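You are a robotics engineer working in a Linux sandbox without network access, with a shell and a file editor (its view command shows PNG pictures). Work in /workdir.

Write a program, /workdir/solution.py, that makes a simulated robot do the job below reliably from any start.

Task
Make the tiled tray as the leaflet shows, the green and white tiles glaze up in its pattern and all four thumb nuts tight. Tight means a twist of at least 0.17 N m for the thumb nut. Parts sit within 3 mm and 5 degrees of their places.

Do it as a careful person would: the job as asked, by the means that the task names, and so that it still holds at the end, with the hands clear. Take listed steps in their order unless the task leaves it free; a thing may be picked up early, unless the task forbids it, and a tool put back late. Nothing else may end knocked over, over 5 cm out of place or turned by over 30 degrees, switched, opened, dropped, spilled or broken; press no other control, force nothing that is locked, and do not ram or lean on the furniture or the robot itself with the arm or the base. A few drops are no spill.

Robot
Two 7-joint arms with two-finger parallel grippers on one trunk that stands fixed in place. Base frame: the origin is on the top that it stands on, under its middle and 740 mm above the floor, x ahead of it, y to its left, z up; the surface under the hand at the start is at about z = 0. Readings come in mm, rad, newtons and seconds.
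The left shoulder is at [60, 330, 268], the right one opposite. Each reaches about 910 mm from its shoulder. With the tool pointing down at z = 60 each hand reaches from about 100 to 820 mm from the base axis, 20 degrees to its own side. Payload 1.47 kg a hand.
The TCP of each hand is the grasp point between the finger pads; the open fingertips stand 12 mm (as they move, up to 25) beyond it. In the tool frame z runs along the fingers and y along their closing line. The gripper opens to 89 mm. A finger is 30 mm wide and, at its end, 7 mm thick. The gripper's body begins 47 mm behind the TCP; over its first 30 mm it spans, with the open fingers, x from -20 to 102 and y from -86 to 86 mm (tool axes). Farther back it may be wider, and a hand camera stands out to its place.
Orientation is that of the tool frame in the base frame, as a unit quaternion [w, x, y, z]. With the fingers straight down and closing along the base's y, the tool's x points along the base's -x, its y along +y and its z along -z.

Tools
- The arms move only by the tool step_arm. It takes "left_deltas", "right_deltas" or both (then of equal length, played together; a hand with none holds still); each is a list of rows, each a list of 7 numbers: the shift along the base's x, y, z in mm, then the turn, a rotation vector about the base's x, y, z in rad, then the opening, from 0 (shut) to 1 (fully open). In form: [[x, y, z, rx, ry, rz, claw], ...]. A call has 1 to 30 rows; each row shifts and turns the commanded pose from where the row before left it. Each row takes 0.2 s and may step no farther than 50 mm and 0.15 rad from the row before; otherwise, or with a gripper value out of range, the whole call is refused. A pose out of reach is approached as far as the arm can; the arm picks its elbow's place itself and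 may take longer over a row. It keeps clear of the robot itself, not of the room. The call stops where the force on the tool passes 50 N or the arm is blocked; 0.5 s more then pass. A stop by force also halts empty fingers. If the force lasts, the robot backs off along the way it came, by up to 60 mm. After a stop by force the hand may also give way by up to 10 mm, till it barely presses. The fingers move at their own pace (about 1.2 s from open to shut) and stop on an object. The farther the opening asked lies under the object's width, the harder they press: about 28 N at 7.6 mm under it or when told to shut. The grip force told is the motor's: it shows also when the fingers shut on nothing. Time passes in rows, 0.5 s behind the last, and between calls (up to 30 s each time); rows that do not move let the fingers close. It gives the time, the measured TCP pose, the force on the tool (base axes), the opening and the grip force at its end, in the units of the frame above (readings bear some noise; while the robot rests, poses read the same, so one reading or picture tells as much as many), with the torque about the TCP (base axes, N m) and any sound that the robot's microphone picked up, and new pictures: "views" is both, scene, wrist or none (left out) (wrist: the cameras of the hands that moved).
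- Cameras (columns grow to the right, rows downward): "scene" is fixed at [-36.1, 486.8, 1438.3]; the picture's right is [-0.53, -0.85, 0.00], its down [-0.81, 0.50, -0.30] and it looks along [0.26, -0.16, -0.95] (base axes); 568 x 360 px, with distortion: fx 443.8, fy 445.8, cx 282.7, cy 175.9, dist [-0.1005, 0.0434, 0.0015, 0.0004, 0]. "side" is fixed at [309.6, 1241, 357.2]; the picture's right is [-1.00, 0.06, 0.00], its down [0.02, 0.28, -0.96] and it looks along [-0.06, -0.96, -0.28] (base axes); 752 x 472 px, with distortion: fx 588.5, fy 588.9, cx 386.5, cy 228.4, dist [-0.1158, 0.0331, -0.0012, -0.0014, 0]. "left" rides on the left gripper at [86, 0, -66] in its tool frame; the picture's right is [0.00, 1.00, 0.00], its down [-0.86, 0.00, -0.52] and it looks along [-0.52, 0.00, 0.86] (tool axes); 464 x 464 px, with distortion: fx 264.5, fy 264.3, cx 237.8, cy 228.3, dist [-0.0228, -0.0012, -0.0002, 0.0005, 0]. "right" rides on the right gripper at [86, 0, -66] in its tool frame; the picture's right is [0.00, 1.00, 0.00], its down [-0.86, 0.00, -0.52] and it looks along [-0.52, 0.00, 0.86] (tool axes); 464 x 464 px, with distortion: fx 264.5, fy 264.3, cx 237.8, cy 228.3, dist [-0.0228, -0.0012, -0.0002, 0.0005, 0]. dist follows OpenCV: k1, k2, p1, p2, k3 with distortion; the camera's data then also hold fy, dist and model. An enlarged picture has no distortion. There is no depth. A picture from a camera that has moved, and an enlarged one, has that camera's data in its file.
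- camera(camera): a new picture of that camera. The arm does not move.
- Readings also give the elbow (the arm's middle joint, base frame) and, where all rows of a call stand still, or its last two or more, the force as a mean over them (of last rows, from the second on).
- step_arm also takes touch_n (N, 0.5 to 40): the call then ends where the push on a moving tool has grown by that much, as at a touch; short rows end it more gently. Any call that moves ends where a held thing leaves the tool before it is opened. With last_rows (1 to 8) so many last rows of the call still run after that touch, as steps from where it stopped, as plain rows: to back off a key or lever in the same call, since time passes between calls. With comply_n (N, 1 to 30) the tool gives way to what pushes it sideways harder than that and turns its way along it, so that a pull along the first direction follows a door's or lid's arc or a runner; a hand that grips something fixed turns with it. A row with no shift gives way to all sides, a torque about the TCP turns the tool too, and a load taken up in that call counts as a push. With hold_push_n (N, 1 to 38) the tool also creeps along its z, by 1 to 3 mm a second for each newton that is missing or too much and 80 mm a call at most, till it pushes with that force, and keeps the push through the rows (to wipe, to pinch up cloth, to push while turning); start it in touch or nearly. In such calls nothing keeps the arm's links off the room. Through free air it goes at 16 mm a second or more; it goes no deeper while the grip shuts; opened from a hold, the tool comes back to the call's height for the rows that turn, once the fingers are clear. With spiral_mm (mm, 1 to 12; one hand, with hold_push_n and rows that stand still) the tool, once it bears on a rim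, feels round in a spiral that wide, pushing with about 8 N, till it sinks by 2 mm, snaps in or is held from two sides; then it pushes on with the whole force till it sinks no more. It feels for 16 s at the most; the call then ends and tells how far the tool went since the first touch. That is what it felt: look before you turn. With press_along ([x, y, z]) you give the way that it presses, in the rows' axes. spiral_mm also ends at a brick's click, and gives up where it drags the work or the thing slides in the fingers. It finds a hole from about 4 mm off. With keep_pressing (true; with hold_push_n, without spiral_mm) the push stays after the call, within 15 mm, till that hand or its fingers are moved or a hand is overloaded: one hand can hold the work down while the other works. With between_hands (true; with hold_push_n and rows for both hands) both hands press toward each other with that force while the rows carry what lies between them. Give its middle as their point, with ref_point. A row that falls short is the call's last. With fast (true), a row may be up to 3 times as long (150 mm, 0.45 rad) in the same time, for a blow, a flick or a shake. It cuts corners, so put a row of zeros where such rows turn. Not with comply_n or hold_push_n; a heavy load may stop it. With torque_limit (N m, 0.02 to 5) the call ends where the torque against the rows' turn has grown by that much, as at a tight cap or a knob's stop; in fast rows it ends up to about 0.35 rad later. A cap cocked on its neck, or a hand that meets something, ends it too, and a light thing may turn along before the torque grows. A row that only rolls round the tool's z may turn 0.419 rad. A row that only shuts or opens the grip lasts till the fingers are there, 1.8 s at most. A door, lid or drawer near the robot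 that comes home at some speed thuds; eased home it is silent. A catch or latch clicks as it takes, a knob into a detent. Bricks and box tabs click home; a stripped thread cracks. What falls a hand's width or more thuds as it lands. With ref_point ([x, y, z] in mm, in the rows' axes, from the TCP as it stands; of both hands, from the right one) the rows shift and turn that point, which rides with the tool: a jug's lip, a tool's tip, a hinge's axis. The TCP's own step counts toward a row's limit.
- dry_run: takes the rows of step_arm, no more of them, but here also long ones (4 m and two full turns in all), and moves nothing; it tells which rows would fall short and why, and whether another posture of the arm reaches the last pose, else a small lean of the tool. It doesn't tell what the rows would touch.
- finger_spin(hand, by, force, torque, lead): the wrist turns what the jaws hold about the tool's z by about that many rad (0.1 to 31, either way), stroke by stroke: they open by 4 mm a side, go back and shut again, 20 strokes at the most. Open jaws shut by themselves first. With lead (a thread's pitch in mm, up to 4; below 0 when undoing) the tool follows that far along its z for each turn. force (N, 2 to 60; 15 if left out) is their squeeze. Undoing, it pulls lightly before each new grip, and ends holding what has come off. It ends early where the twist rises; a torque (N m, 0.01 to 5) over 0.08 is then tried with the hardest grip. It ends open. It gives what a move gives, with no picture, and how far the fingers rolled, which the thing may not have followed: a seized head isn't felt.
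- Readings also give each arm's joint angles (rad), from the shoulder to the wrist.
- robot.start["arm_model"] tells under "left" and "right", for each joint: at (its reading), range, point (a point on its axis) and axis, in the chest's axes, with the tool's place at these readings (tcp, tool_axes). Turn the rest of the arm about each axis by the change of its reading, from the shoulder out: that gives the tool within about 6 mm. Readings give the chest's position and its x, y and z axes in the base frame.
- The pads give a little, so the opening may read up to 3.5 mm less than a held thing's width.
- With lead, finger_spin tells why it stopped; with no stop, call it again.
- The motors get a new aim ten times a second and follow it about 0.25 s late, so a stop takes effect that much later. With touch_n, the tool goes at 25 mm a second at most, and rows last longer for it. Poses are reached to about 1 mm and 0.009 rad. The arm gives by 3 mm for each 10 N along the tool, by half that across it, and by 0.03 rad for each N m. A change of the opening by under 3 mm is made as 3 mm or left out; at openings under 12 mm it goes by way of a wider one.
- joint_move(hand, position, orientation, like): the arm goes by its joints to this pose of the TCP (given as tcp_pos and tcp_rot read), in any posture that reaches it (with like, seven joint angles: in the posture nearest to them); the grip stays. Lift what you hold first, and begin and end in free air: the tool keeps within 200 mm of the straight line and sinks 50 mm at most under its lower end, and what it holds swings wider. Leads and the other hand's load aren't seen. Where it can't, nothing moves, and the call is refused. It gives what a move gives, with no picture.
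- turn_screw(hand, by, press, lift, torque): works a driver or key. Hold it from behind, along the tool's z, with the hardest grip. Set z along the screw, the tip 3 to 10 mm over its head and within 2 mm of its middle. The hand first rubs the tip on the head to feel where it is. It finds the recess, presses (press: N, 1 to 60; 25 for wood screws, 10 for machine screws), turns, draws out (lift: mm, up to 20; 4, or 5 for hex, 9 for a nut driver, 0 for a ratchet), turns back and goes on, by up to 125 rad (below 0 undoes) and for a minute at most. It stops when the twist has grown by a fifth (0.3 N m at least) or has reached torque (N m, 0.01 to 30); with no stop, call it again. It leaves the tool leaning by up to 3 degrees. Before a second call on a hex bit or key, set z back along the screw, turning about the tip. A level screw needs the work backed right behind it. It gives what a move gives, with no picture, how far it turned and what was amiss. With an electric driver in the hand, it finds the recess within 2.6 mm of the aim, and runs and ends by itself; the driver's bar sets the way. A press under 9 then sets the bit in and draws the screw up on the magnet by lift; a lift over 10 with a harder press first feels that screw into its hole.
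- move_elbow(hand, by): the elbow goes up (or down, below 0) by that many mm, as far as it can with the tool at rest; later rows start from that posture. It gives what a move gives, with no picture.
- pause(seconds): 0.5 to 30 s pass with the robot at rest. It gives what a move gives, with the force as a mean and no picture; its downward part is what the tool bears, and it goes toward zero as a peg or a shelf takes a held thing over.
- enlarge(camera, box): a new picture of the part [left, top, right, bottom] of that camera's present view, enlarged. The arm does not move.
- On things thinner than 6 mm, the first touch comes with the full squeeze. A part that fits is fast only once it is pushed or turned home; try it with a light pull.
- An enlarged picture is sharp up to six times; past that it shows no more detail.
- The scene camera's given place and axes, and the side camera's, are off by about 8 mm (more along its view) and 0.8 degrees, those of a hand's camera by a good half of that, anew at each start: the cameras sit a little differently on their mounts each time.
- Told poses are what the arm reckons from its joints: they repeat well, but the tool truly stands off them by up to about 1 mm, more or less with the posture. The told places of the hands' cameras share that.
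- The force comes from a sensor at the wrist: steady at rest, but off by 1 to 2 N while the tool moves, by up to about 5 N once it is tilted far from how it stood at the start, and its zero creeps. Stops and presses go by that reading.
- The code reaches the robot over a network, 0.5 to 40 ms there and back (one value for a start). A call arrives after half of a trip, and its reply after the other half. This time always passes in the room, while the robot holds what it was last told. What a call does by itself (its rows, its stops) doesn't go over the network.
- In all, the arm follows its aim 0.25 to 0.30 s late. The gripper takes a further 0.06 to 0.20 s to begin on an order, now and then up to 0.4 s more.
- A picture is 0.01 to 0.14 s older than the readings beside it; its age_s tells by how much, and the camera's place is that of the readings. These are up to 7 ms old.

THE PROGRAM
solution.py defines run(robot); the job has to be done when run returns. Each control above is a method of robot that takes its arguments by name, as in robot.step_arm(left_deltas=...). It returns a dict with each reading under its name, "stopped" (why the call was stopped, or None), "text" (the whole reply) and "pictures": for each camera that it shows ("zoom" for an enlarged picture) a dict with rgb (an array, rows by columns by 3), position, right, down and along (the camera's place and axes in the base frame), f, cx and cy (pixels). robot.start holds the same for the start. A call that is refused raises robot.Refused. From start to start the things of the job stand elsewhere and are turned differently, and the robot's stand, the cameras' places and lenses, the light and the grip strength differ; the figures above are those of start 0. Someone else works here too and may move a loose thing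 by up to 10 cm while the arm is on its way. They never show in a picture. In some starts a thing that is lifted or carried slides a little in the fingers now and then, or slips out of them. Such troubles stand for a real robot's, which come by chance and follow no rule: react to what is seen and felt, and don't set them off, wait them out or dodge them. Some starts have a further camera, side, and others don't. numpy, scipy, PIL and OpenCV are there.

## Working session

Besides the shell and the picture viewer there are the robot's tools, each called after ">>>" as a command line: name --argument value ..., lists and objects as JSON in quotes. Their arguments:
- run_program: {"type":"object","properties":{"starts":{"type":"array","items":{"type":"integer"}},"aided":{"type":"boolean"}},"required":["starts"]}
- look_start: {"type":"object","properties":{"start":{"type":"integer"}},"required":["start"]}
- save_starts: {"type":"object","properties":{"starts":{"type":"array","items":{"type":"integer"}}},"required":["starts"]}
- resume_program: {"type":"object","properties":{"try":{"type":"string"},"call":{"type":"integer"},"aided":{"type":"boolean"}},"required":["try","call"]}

Start 0 reads:
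clock: 0.0
left_tcp_pos: [68.4, 730.6, 303.4]
left_tcp_rot: [0.0, 0.0, 1.0, 0.0]
left_contact_force: [0.0, 0.0, 0.0]
left_torque: [0.0, 0.0, 0.0]
left_opening: 88.8
left_grasp_force: 0.0
left_joint angles: [-1.524, -0.267, -0.023, 2.1, -0.007, 1.307, 1.597]
left_elbow: [58.1, 304.1, 565.0]
right_tcp_pos: [384.9, 68.9, 314.7]
right_tcp_rot: [0.0, -0.001, 1.0, 0.001]
right_contact_force: [0.0, 0.0, 0.0]
right_torque: [0.0, 0.0, 0.0]
right_opening: 88.8
right_grasp_force: 0.0
right_joint angles: [0.78, 0.12, 0.115, 1.648, -0.014, 1.372, -2.246]
right_elbow: [118.1, -264.0, 553.1]
chest position: [0.0, -0.1, 268.0]
chest axes: [[1.0, 0.0, 0.0], [0.0, 1.0, 0.0], [0.0, 0.0, 1.0]]
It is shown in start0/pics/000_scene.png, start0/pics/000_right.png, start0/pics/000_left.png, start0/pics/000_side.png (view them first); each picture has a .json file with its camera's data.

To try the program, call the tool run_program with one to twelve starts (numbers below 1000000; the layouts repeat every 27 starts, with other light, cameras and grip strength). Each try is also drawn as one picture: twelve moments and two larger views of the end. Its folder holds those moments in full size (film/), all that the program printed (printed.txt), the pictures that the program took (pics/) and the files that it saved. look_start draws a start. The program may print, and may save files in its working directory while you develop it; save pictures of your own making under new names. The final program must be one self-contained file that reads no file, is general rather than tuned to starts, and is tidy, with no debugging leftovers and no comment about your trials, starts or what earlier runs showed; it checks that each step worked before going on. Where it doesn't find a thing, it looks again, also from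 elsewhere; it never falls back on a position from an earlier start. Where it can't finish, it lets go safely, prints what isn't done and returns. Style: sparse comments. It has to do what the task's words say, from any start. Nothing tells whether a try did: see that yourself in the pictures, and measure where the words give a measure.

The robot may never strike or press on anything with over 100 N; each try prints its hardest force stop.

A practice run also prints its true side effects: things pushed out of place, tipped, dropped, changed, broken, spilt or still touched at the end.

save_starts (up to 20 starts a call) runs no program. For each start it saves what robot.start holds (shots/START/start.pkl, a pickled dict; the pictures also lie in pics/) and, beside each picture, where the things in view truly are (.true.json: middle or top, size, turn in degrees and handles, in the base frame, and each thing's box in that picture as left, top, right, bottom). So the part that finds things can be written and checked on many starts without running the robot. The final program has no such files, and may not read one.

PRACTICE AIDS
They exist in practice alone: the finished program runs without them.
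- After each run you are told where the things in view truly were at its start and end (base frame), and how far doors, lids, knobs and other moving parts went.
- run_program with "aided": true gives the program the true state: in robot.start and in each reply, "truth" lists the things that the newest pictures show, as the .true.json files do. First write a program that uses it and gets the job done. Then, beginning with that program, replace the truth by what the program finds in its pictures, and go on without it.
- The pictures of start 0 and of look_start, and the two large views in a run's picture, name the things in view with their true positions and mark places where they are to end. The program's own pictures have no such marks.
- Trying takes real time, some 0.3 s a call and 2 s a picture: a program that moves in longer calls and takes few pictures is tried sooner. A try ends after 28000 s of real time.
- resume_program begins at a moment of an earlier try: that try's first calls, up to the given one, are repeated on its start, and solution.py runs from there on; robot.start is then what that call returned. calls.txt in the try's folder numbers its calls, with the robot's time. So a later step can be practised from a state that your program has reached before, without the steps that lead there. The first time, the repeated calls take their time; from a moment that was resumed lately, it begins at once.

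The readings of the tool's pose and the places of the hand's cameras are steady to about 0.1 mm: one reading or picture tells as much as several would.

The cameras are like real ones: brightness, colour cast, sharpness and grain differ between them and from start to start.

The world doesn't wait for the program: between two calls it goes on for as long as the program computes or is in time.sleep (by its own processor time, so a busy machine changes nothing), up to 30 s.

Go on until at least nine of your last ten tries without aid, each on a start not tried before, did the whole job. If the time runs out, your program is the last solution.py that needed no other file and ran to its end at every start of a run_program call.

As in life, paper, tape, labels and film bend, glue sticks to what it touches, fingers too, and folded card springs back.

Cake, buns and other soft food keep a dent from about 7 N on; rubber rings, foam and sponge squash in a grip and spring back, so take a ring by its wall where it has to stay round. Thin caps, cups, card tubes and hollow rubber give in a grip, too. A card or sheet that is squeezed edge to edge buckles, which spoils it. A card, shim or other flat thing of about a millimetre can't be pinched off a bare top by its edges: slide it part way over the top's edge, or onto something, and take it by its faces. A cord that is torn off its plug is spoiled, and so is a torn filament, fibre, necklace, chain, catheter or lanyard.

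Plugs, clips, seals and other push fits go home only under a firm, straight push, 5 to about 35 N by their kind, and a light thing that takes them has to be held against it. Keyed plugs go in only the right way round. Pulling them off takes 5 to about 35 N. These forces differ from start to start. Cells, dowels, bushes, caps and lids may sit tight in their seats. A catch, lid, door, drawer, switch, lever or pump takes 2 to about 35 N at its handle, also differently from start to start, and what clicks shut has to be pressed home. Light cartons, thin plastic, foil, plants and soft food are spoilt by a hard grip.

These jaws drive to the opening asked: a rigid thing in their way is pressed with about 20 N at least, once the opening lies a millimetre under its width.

```bash
cd /workdir; ls -laR . | head -50; cat start0/pics/*.json; nproc; free -g; python3 -V
```

```text
.:
total 16
drwxr-xr-x  4 agent agent 4096 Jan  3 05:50 .
drwxr-xr-x 22 root  root  4096 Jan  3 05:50 ..
drwxr-xr-x  2 agent agent 4096 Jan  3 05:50 pics
drwxr-xr-x  3 agent agent 4096 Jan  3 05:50 start0

./pics:
total 8
drwxr-xr-x 2 agent agent 4096 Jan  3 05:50 .
drwxr-xr-x 4 agent agent 4096 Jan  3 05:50 ..

./start0:
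total 12
drwxr-xr-x 3 agent agent 4096 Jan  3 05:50 .
drwxr-xr-x 4 agent agent 4096 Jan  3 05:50 ..
drwxr-xr-x 2 agent agent 4096 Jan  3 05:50 pics

./start0/pics:
total 1420
drwxr-xr-x 2 agent agent   4096 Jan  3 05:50 .
drwxr-xr-x 3 agent agent   4096 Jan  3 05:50 ..
-rw-r--r-- 1 agent agent    273 Jan  1  1970 000_left.json
-rw-r--r-- 1 agent agent 231200 Jan  1  1970 000_left.png
-rw-r--r-- 1 agent agent    270 Jan  1  1970 000_right.json
-rw-r--r-- 1 agent agent 333618 Jan  1  1970 000_right.png
-rw-r--r-- 1 agent agent    274 Jan  1  1970 000_scene.json
-rw-r--r-- 1 agent agent 311597 Jan  1  1970 000_scene.png
-rw-r--r-- 1 agent agent    275 Jan  1  1970 000_side.json
-rw-r--r-- 1 agent agent 541740 Jan  1  1970 000_side.png
{"position": [-18.8, 730.1, 371.1], "right": [-0.0004, 1.0, -0.001], "down": [0.8556, 0.0008, 0.5177], "along": [0.5177, -0.0006, -0.8556], "f": 264.5, "cx": 237.8, "cy": 228.3, "fy": 264.3, "dist": [-0.0228, -0.0012, -0.0002, 0.0005, 0], "model": "radial", "age_s": 0.053}{"position": [299.1, 69.7, 382.1], "right": [-0.0014, 1.0, -0.0005], "down": [0.8554, 0.0014, 0.518], "along": [0.518, 0.0004, -0.8554], "f": 264.5, "cx": 237.8, "cy": 228.3, "fy": 264.3, "dist": [-0.0228, -0.0012, -0.0002, 0.0005, 0], "model": "radial", "age_s": 0.037}{"position": [-36.1, 486.8, 1438.3], "right": [-0.5263, -0.8503, 0.0], "down": [-0.8103, 0.5016, -0.3029], "along": [0.2576, -0.1594, -0.953], "f": 443.8, "cx": 282.7, "cy": 175.9, "fy": 445.8, "dist": [-0.1005, 0.0434, 0.0015, 0.0004, 0], "model": "radial", "age_s": 0.028}{"position": [309.6, 1241.0, 357.2], "right": [-0.9983, 0.0587, 0.0], "down": [0.0164, 0.279, -0.9602], "along": [-0.0564, -0.9585, -0.2795], "f": 588.5, "cx": 386.5, "cy": 228.4, "fy": 588.9, "dist": [-0.1158, 0.0331, -0.0012, -0.0014, 0], "model":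 "radial", "age_s": 0.026}2
               total        used        free      shared  buff/cache   available
Mem:               3           0           3           0           0           3
Swap:              0           0           0
Python 3.13.15
```

View /workdir/start0/pics/000_scene.png

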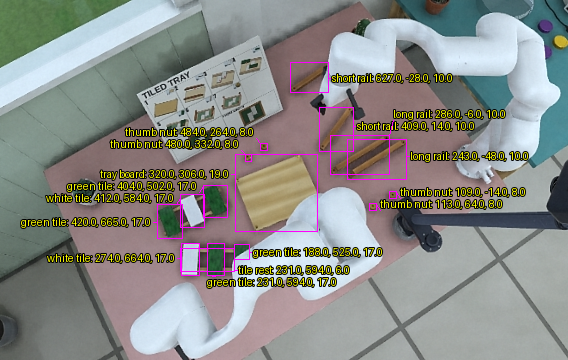

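View /workdir/start0/pics/000_right.png

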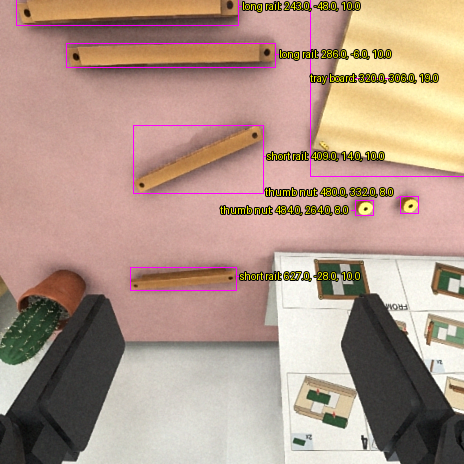

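View /workdir/start0/pics/000_left.png

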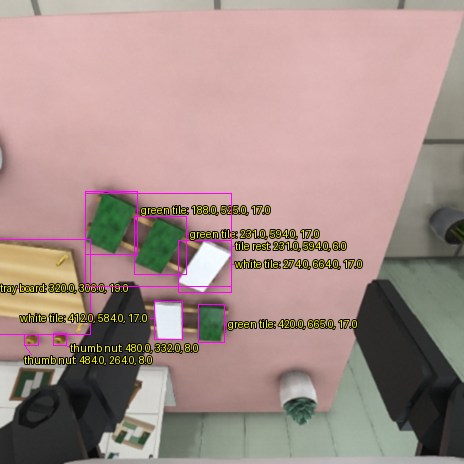

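View /workdir/start0/pics/000_side.png

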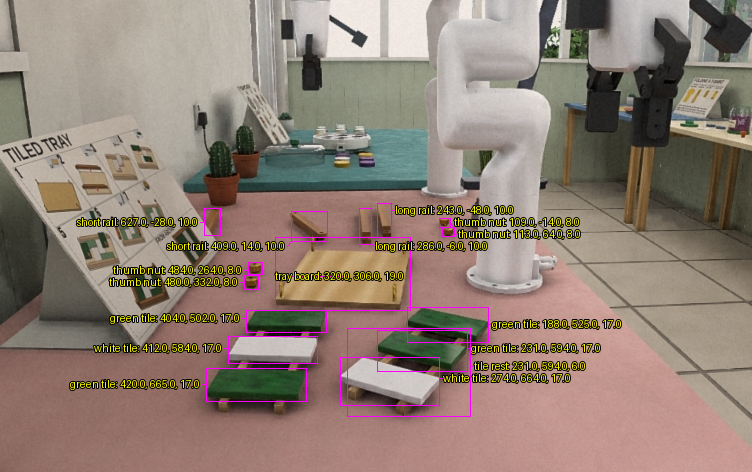

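>>> save_starts --starts '[0,1,2,3,4,5,6,7,8,9,10,11,12,13,14,15,16,17,18,19]'

```text
shots/0: start.pkl, pics/000_scene.true.json, pics/000_right.true.json, pics/000_left.true.json, pics/000_side.true.json
shots/1: start.pkl, pics/000_scene.true.json, pics/000_right.true.json, pics/000_left.true.json, pics/000_side.true.json
shots/2: start.pkl, pics/000_scene.true.json, pics/000_right.true.json, pics/000_left.true.json, pics/000_side.true.json
shots/3: start.pkl, pics/000_scene.true.json, pics/000_right.true.json, pics/000_left.true.json, pics/000_side.true.json
shots/4: start.pkl, pics/000_scene.true.json, pics/000_right.true.json, pics/000_left.true.json, pics/000_side.true.json
shots/5: start.pkl, pics/000_scene.true.json, pics/000_right.true.json, pics/000_left.true.json, pics/000_side.true.json
shots/6: start.pkl, pics/000_scene.true.json, pics/000_right.true.json, pics/000_left.true.json, pics/000_side.true.json
shots/7: start.pkl, pics/000_scene.true.json, pics/000_right.true.json, pics/000_left.true.json, pics/000_side.true.json
shots/8: start.pkl, pics/000_scene.true.json, pics/000_right.true.json, pics/000_left.true.json, pics/000_side.true.json
shots/9: start.pkl, pics/000_scene.true.json, pics/000_right.true.json, pics/000_left.true.json, pics/000_side.true.json
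shots/10: start.pkl, pics/000_scene.true.json, pics/000_right.true.json, pics/000_left.true.json, pics/000_side.true.json
shots/11: start.pkl, pics/000_scene.true.json, pics/000_right.true.json, pics/000_left.true.json, pics/000_side.true.json
shots/12: start.pkl, pics/000_scene.true.json, pics/000_right.true.json, pics/000_left.true.json, pics/000_side.true.json
shots/13: start.pkl, pics/000_scene.true.json, pics/000_right.true.json, pics/000_left.true.json, pics/000_side.true.json
shots/14: start.pkl, pics/000_scene.true.json, pics/000_right.true.json, pics/000_left.true.json, pics/000_side.true.json
shots/15: start.pkl, pics/000_scene.true.json, pics/000_right.true.json, pics/000_left.true.json, pics/000_side.true.json
shots/16: start.pkl, pics/000_scene.true.json, pics/000_right.true.json, pics/000_left.true.json, pics/000_side.true.json
shots/17: start.pkl, pics/000_scene.true.json, pics/000_right.true.json, pics/000_left.true.json, pics/000_side.true.json
shots/18: start.pkl, pics/000_scene.true.json, pics/000_right.true.json, pics/000_left.true.json, pics/000_side.true.json
shots/19: start.pkl, pics/000_scene.true.json, pics/000_right.true.json, pics/000_left.true.json, pics/000_side.true.json
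```

>>> look_start --start 1

```text
clock: 0.0
left_tcp_pos: [68.2, 730.4, 274.2]
left_tcp_rot: [0.0, -0.001, 1.0, 0.0]
left_contact_force: [0.0, 0.0, 0.0]
left_torque: [0.0, 0.0, 0.0]
left_opening: 88.7
left_grasp_force: 0.1
left_joint angles: [-1.518, -0.258, -0.028, 2.176, -0.009, 1.222, 1.599]
left_elbow: [57.0, 306.1, 565.0]
right_tcp_pos: [462.8, 14.1, 305.6]
right_tcp_rot: [0.0, 0.0, 1.0, 0.0]
right_contact_force: [0.0, 0.0, 0.0]
right_torque: [0.0, 0.0, 0.0]
right_opening: 88.7
right_grasp_force: 0.1
right_joint angles: [0.522, 0.178, 0.206, 1.604, -0.038, 1.363, -2.409]
right_elbow: [143.0, -269.9, 546.9]
chest position: [0.0, -0.2, 268.0]
chest axes: [[1.0, -0.0004, 0.0], [0.0004, 1.0, 0.0], [0.0, 0.0, 1.0]]
pictures: runs/002_start1/pics/000_scene.png, runs/002_start1/pics/000_right.png, runs/002_start1/pics/000_left.png, runs/002_start1/pics/000_side.png
```

```bash
cd /workdir; cat shots/0/pics/000_scene.true.json; echo; python3 -c "
import pickle
d=pickle.load(open('shots/0/start.pkl','rb'))
for k,v in d.items():
    if k!='pictures': print(k, v)
for k,v in d['pictures'].items(): print(k, {a:(b if a!='rgb' else b.shape) for a,b in v.items()})
"
```

```text
{"time_s": 0.0, "things": [{"name": "tray board", "centre": [320.0, 306.0, 19.0], "size": [240.0, 190.0, 37.0], "yaw": -99.0, "tilt": 0, "foot_top_z": [0.0, 37.0], "box": [235, 154, 317, 231]}, {"name": "long rail", "centre": [243.0, -48.0, 10.0], "size": [240.0, 18.0, 20.0], "yaw": -89.0, "tilt": 0, "foot_top_z": [0.0, 20.0], "box": [347, 139, 406, 179]}, {"name": "short rail", "centre": [409.0, 14.0, 10.0], "size": [190.0, 18.0, 20.0], "yaw": -67.0, "tilt": 0, "foot_top_z": [0.0, 20.0], "box": [319, 107, 353, 151]}, {"name": "long rail", "centre": [286.0, -6.0, 10.0], "size": [240.0, 18.0, 20.0], "yaw":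 -89.0, "tilt": 0, "foot_top_z": [0.0, 20.0], "box": [330, 135, 389, 174]}, {"name": "short rail", "centre": [627.0, -28.0, 10.0], "size": [190.0, 18.0, 20.0], "yaw": 96.0, "tilt": 0, "foot_top_z": [0.0, 20.0], "box": [290, 62, 328, 92]}, {"name": "white tile", "centre": [412.0, 584.0, 17.0], "size": [100.0, 49.0, 9.0], "yaw": -6.0, "tilt": 0, "foot_top_z": [12.0, 21.0], "box": [180, 194, 204, 227]}, {"name": "white tile", "centre": [274.0, 664.0, 17.0], "size": [100.0, 49.0, 9.0], "yaw": -32.0, "tilt": 0, "foot_top_z": [12.0, 21.0], "box": [181, 243, 199, 275]}, {"name": "green tile", "centre": [188.0, 525.0, 17.0], "size": [100.0, 49.0, 9.0], "yaw": -32.0, "tilt": 0, "foot_top_z": [12.0, 21.0], "box": [234, 244, 249, 259]}, {"name": "green tile", "centre": [231.0, 594.0, 17.0], "size": [100.0, 49.0, 9.0], "yaw": -32.0, "tilt": 0, "foot_top_z": [12.0, 21.0], "box": [207, 243, 224, 275]}, {"name": "green tile", "centre": [404.0, 502.0, 17.0], "size": [100.0, 49.0, 9.0], "yaw": -6.0, "tilt": 0, "foot_top_z": [12.0, 21.0], "box": [203, 185, 227, 217]}, {"name": "green tile", "centre": [420.0, 665.0, 17.0], "size": [100.0, 49.0, 9.0], "yaw": -6.0, "tilt": 0, "foot_top_z": [12.0, 21.0], "box": [157, 204, 182, 238]}, {"name": "thumb nut", "centre": [113.0, 64.0, 8.0], "size": [22.0, 22.0, 16.0], "yaw": 66.0, "tilt": 0, "foot_top_z": [0.0, 16.0], "box": [369, 203, 376, 210]}, {"name": "thumb nut", "centre": [109.0, -14.0, 8.0], "size": [22.0, 22.0, 16.0], "yaw": 20.0, "tilt": 0, "foot_top_z": [0.0, 16.0], "box": [389, 191, 396, 198]}, {"name": "thumb nut", "centre": [480.0, 332.0, 8.0], "size": [22.0, 22.0, 16.0], "yaw": 32.0, "tilt": 0, "foot_top_z": [0.0, 16.0], "box": [245, 154, 251, 161]}, {"name": "thumb nut", "centre": [484.0, 264.0, 8.0], "size": [22.0, 22.0, 16.0], "yaw":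 22.0, "tilt": 0, "foot_top_z": [0.0, 16.0], "box": [260, 143, 267, 150]}, {"name": "tile rest", "centre": [231.0, 594.0, 6.0], "size": [230.0, 70.0, 12.0], "yaw": -122.0, "tilt": 0, "foot_top_z": [0.0, 12.0], "box": [180, 248, 234, 271]}]}
stopped None
text clock: 0.0
left_tcp_pos: [68.4, 730.6, 303.4]
left_tcp_rot: [0.0, 0.0, 1.0, 0.0]
left_contact_force: [0.0, 0.0, 0.0]
left_torque: [0.0, 0.0, 0.0]
left_opening: 88.8
left_grasp_force: 0.0
left_joint angles: [-1.524, -0.267, -0.023, 2.1, -0.007, 1.307, 1.597]
left_elbow: [58.1, 304.1, 565.0]
right_tcp_pos: [384.9, 68.9, 314.7]
right_tcp_rot: [0.0, -0.001, 1.0, 0.001]
right_contact_force: [0.0, 0.0, 0.0]
right_torque: [0.0, 0.0, 0.0]
right_opening: 88.8
right_grasp_force: 0.0
right_joint angles: [0.78, 0.12, 0.115, 1.648, -0.014, 1.372, -2.246]
right_elbow: [118.1, -264.0, 553.1]
chest position: [0.0, -0.1, 268.0]
chest axes: [[1.0, 0.0, 0.0], [0.0, 1.0, 0.0], [0.0, 0.0, 1.0]]
clock 0.0
left_tcp_pos [68.4, 730.6, 303.4]
left_tcp_rot [0.0, 0.0, 1.0, 0.0]
left_contact_force [0.0, 0.0, 0.0]
left_torque [0.0, 0.0, 0.0]
left_opening 88.8
left_grasp_force 0.0
left_joint angles [-1.524, -0.267, -0.023, 2.1, -0.007, 1.307, 1.597]
left_elbow [58.1, 304.1, 565.0]
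right_tcp_pos [384.9, 68.9, 314.7]
right_tcp_rot [0.0, -0.001, 1.0, 0.001]
right_contact_force [0.0, 0.0, 0.0]
right_torque [0.0, 0.0, 0.0]
right_opening 88.8
right_grasp_force 0.0
right_joint angles [0.78, 0.12, 0.115, 1.648, -0.014, 1.372, -2.246]
right_elbow [118.1, -264.0, 553.1]
chest position [0.0, -0.1, 268.0]
chest axes [[1.0, 0.0, 0.0], [0.0, 1.0, 0.0], [0.0, 0.0, 1.0]]
arm_model {'left': {'at': [-1.5242, -0.26616, -0.02286, 2.09963, -0.00611, 1.30778, 1.59715], 'range': [[-3.05433, 3.05433], [-2.02458, 2.05949], [-3.05433, 3.05433], [-0.05236, 3.15905], [-3.05433, 3.05433], [-1.65806, 3.10669], [-3.05433, 3.05433]], 'point': [[60.0, 330.0, 0.0], [60.0, 330.0, 0.0], [56.4, 253.0, 282.7], [57.6, 303.6, 296.5], [66.3, 654.4, 282.4], [66.3, 654.4, 282.4], [68.3, 730.4, 185.4]], 'axis': [[0.0, 0.0, -1.0], [-0.9989, 0.0466, 0.0], [0.0123, 0.2628, -0.9648], [-0.9997, 0.0246, -0.006], [-0.0253, -0.9653, 0.2597], [-0.9997, 0.0262, -0.0001], [-0.0001, -0.0003, 1.0]], 'slides': [False, False, False, False, False, False, False], 'tcp': [68.3, 730.5, 35.6], 'tool_axes': [[-1.0, -0.0001, -0.0001], [-0.0001, 1.0, 0.0003], [0.0001, 0.0003, -1.0]]}, 'right': {'at': [0.77999, 0.12078, 0.11537, 1.64794, -0.01396, 1.37235, -2.24554], 'range': [[-3.05433, 3.05433], [-2.02458, 2.05949], [-3.05433, 3.05433], [-0.05236, 3.15905], [-3.05433, 3.05433], [-1.65806, 3.10669], [-3.05433, 3.05433]], 'point': [[60.0, -330.0, 0.0], [60.0, -330.0, 0.0], [85.1, -305.2, 290.9], [117.7, -264.5, 284.6], [337.5, 9.2, 293.5], [337.5, 9.2, 293.5], [385.0, 68.7, 196.6]], 'axis': [[0.0, 0.0, 1.0], [-0.7032, 0.711, 0.0], [0.0857, 0.0848, 0.9927], [-0.7798, 0.6259, 0.0139], [0.6117, 0.7665, -0.1959], [-0.7816, 0.6238, 0.0001], [0.0006, 0.001, -1.0]], 'slides': [False, False, False, False, False, False, False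], 'tcp': [385.1, 68.9, 46.8], 'tool_axes': [[-1.0, -0.0011, -0.0006], [-0.0011, 1.0, 0.001], [0.0006, 0.001, -1.0]]}}
scene {'position': array([ -36.1,  486.8, 1438.3]), 'right': array([-0.5263, -0.8503,  0.    ]), 'down': array([-0.8103,  0.5016, -0.3029]), 'along': array([ 0.2576, -0.1594, -0.953 ]), 'f': 443.8, 'cx': 282.7, 'cy': 175.9, 'fy': 445.8, 'dist': array([-0.1005,  0.0434,  0.0015,  0.0004,  0.    ]), 'model': 'radial', 'age_s': 0.028, 'rgb': (360, 568, 3)}
right {'position': array([299.1,  69.7, 382.1]), 'right': array([-1.4e-03,  1.0e+00, -5.0e-04]), 'down': array([0.8554, 0.0014, 0.518 ]), 'along': array([ 5.180e-01,  4.000e-04, -8.554e-01]), 'f': 264.5, 'cx': 237.8, 'cy': 228.3, 'fy': 264.3, 'dist': array([-0.0228, -0.0012, -0.0002,  0.0005,  0.    ]), 'model': 'radial', 'age_s': 0.037, 'rgb': (464, 464, 3)}
left {'position': array([-18.8, 730.1, 371.1]), 'right': array([-4.e-04,  1.e+00, -1.e-03]), 'down': array([8.556e-01, 8.000e-04, 5.177e-01]), 'along': array([ 5.177e-01, -6.000e-04, -8.556e-01]), 'f': 264.5, 'cx': 237.8, 'cy': 228.3, 'fy': 264.3, 'dist': array([-0.0228, -0.0012, -0.0002,  0.0005,  0.    ]), 'model': 'radial', 'age_s': 0.053, 'rgb': (464, 464, 3)}
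side {'position': array([ 309.6, 1241. ,  357.2]), 'right': array([-0.9983,  0.0587,  0.    ]), 'down': array([ 0.0164,  0.279 , -0.9602]), 'along': array([-0.0564, -0.9585, -0.2795]), 'f': 588.5, 'cx': 386.5, 'cy': 228.4, 'fy': 588.9, 'dist': array([-0.1158,  0.0331, -0.0012, -0.0014,  0.    ]), 'model': 'radial', 'age_s': 0.026, 'rgb': (472, 752, 3)}
```

View /workdir/runs/002_start1/pics/000_scene.png

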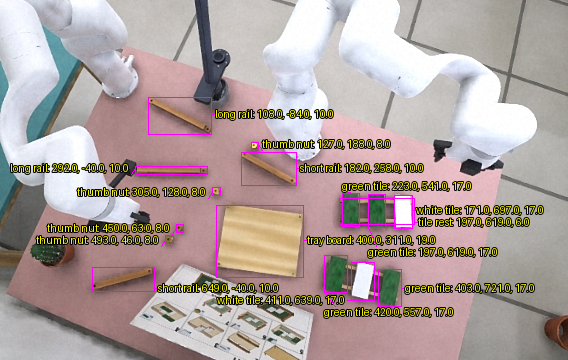

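View /workdir/runs/002_start1/pics/000_side.png

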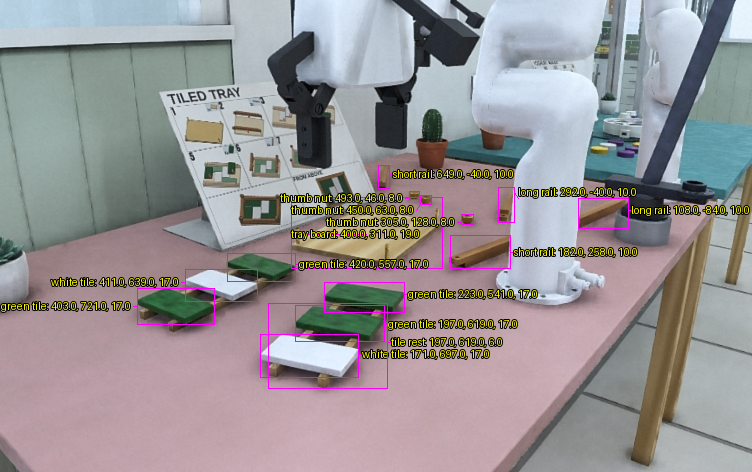

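>>> save_starts --starts '[20,21,22,23,24,25,26]'

```text
shots/20: start.pkl, pics/000_scene.true.json, pics/000_right.true.json, pics/000_left.true.json, pics/000_side.true.json
shots/21: start.pkl, pics/000_scene.true.json, pics/000_right.true.json, pics/000_left.true.json, pics/000_side.true.json
shots/22: start.pkl, pics/000_scene.true.json, pics/000_right.true.json, pics/000_left.true.json, pics/000_side.true.json
shots/23: start.pkl, pics/000_scene.true.json, pics/000_right.true.json, pics/000_left.true.json, pics/000_side.true.json
shots/24: start.pkl, pics/000_scene.true.json, pics/000_right.true.json, pics/000_left.true.json, pics/000_side.true.json
shots/25: start.pkl, pics/000_scene.true.json, pics/000_right.true.json, pics/000_left.true.json, pics/000_side.true.json
shots/26: start.pkl, pics/000_scene.true.json, pics/000_right.true.json, pics/000_left.true.json, pics/000_side.true.json
```

```bash
cd /workdir; mkdir -p dev; cat > dev/mont.py <<'E'
import pickle,numpy as np,cv2,json,glob
from PIL import Image
for k in range(3):
    ims=[]
    for s in range(9*k,9*k+9):
        d=pickle.load(open(f'shots/{s}/start.pkl','rb'))
        im=d['pictures']['scene']['rgb'].copy()
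        print(s,im.shape,list(d['pictures']),d['pictures']['scene']['position'],d['pictures']['scene']['f'],d['left_tcp_pos'],d['right_tcp_pos'],d['pictures']['left']['f'],d['pictures']['left']['rgb'].shape,d['chest position'])
        im=cv2.resize(im,(568,360))
        cv2.putText(im,str(s),(5,25),0,0.9,(255,0,0),2)
        ims.append(im)
    Image.fromarray(np.vstack([np.hstack(ims[3*i:3*i+3]) for i in range(3)])).save(f'dev/m{k}.png')
E
sleep 5; python3 dev/mont.py
```

```text
0 (360, 568, 3) ['scene', 'right', 'left', 'side'] [ -36.1  486.8 1438.3] 443.8 [68.4, 730.6, 303.4] [384.9, 68.9, 314.7] 264.5 (464, 464, 3) [0.0, -0.1, 268.0]
1 (360, 568, 3) ['scene', 'right', 'left', 'side'] [ 462.1  401.9 1188. ] 390.2 [68.2, 730.4, 274.2] [462.8, 14.1, 305.6] 264.5 (464, 464, 3) [0.0, -0.2, 268.0]
2 (360, 568, 3) ['scene', 'right', 'left', 'side'] [ -83.4  259.6 1438.3] 410.5 [363.9, 378.4, 308.2] [389.9, 40.5, 290.0] 264.5 (464, 464, 3) [-0.1, -0.0, 268.0]
3 (360, 568, 3) ['scene', 'right', 'left', 'side'] [ 365.1  366.5 1480.7] 443.8 [366.4, 444.1, 307.0] [461.4, 29.7, 289.1] 264.5 (464, 464, 3) [0.1, -0.0, 267.9]
4 (360, 568, 3) ['scene', 'right', 'left', 'side'] [  21.2   23.5 1063.8] 360.6 [437.6, 468.3, 288.5] [462.7, 16.5, 248.3] 264.5 (464, 464, 3) [0.0, -0.0, 267.9]
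5 (360, 568, 3) ['scene', 'right', 'left', 'side'] [-169.2  213.4 1541.2] 443.8 [415.1, 445.5, 312.7] [388.8, 45.7, 285.0] 264.5 (464, 464, 3) [0.1, 0.0, 267.9]
6 (360, 568, 3) ['scene', 'right', 'left', 'side'] [-191.7 -219.2 1384.9] 443.8 [361.4, 149.9, 311.2] [435.3, -156.7, 270.7] 264.5 (464, 464, 3) [-0.1, 0.0, 268.0]
7 (360, 568, 3) ['scene', 'right', 'left', 'side'] [ 669.4 -177.  1443. ] 443.8 [418.7, 485.0, 288.3] [387.0, 59.9, 304.9] 264.5 (464, 464, 3) [-0.1, -0.1, 268.0]
8 (360, 568, 3) ['scene', 'right', 'left', 'side'] [  39.5  164.9 1091.4] 314.8 [415.9, 487.7, 270.7] [461.9, 32.2, 290.7] 264.5 (464, 464, 3) [-0.0, -0.0, 267.9]
9 (360, 568, 3) ['scene', 'right', 'left', 'side'] [ 486.2 -324.1 1162.8] 390.0 [451.1, 103.0, 277.1] [402.0, -229.3, 297.0] 264.5 (464, 464, 3) [-0.0, -0.1, 268.0]
10 (360, 568, 3) ['scene', 'right', 'left', 'side'] [  23.9  193.5 1111.9] 416.8 [68.8, 730.3, 307.5] [385.5, 67.1, 318.2] 264.5 (464, 464, 3) [-0.0, -0.1, 267.9]
11 (360, 568, 3) ['scene', 'right', 'left', 'side'] [ 111.1 -223.  1174.5] 424.7 [462.4, 13.7, 334.1] [206.8, -702.6, 305.7] 264.5 (464, 464, 3) [0.1, 0.2, 268.1]
12 (360, 568, 3) ['scene', 'right', 'left', 'side'] [ -30.6  201.  1104.6] 443.8 [376.2, 270.1, 292.6] [389.3, -42.5, 292.4] 264.5 (464, 464, 3) [0.0, -0.1, 267.9]
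13 (360, 568, 3) ['scene', 'right', 'left', 'side'] [ -61.  -113.  1111.6] 385.5 [519.0, 26.5, 253.6] [486.1, -327.5, 243.5] 264.5 (464, 464, 3) [-0.1, -0.0, 268.0]
14 (360, 568, 3) ['scene', 'right', 'left', 'side'] [  79.1  121.  1163.3] 371.5 [187.5, 709.8, 276.2] [461.5, 35.1, 344.1] 264.5 (464, 464, 3) [0.0, -0.0, 268.0]
15 (360, 568, 3) ['scene', 'right', 'left', 'side'] [ 699.1  278.5 1070.3] 355.0 [394.5, 462.4, 324.4] [462.0, 29.4, 269.8] 264.5 (464, 464, 3) [0.1, 0.1, 267.8]
16 (360, 568, 3) ['scene', 'right', 'left', 'side'] [  51.6  100.  1114.5] 397.6 [428.6, 343.1, 280.3] [390.4, -32.7, 315.3] 264.5 (464, 464, 3) [0.2, 0.1, 267.9]
17 (360, 568, 3) ['scene', 'right', 'left', 'side'] [ 358.5  201.8 1134.3] 380.3 [424.5, 510.3, 345.2] [388.8, 49.5, 276.7] 264.5 (464, 464, 3) [-0.1, -0.1, 268.1]
18 (360, 568, 3) ['scene', 'right', 'left', 'side'] [  89.5   87.9 1106. ] 401.2 [358.0, 537.1, 345.8] [461.1, 31.9, 305.9] 264.5 (464, 464, 3) [0.1, -0.1, 267.7]
19 (360, 568, 3) ['scene', 'right', 'left', 'side'] [ -87.8  -68.2 1085.6] 435.1 [359.3, 155.9, 326.4] [422.7, -188.3, 278.5] 264.5 (464, 464, 3) [0.2, 0.1, 268.0]
20 (360, 568, 3) ['scene', 'right', 'left', 'side'] [4.0000e-01 1.8690e+02 1.0941e+03] 443.8 [195.6, 706.9, 238.8] [456.8, 75.4, 276.9] 264.5 (464, 464, 3) [-0.0, 0.0, 268.0]
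21 (360, 568, 3) ['scene', 'right', 'left', 'side'] [1103.1  458.8  719.8] 334.5 [425.7, 478.9, 244.0] [390.2, 33.9, 278.6] 264.5 (464, 464, 3) [-0.0, 0.0, 268.0]
22 (360, 568, 3) ['scene', 'right', 'left', 'side'] [ -16.8 -130.  1095.3] 443.8 [444.1, 129.7, 239.1] [366.6, -282.7, 312.4] 264.5 (464, 464, 3) [0.1, -0.0, 268.0]
23 (360, 568, 3) ['scene', 'right', 'left', 'side'] [ 491.2  489.3 1116.7] 324.7 [432.0, 473.5, 242.0] [390.0, 36.4, 297.4] 264.5 (464, 464, 3) [-0.0, -0.0, 268.0]
24 (360, 568, 3) ['scene', 'right', 'left', 'side'] [ 552.5  604.9 1447.4] 442.9 [68.4, 730.8, 326.4] [455.4, 83.1, 288.9] 264.5 (464, 464, 3) [0.1, -0.0, 268.1]
25 (360, 568, 3) ['scene', 'right', 'left', 'side'] [ -84.1  276.3 1500.3] 443.8 [387.9, 511.8, 284.9] [388.1, 53.5, 318.7] 264.5 (464, 464, 3) [0.1, 0.0, 268.2]
26 (360, 568, 3) ['scene', 'right', 'left', 'side'] [  -8.1  204.3 1057.7] 441.1 [378.6, 266.1, 289.8] [386.5, -65.1, 344.1] 264.5 (464, 464, 3) [-0.1, 0.0, 267.9]
```

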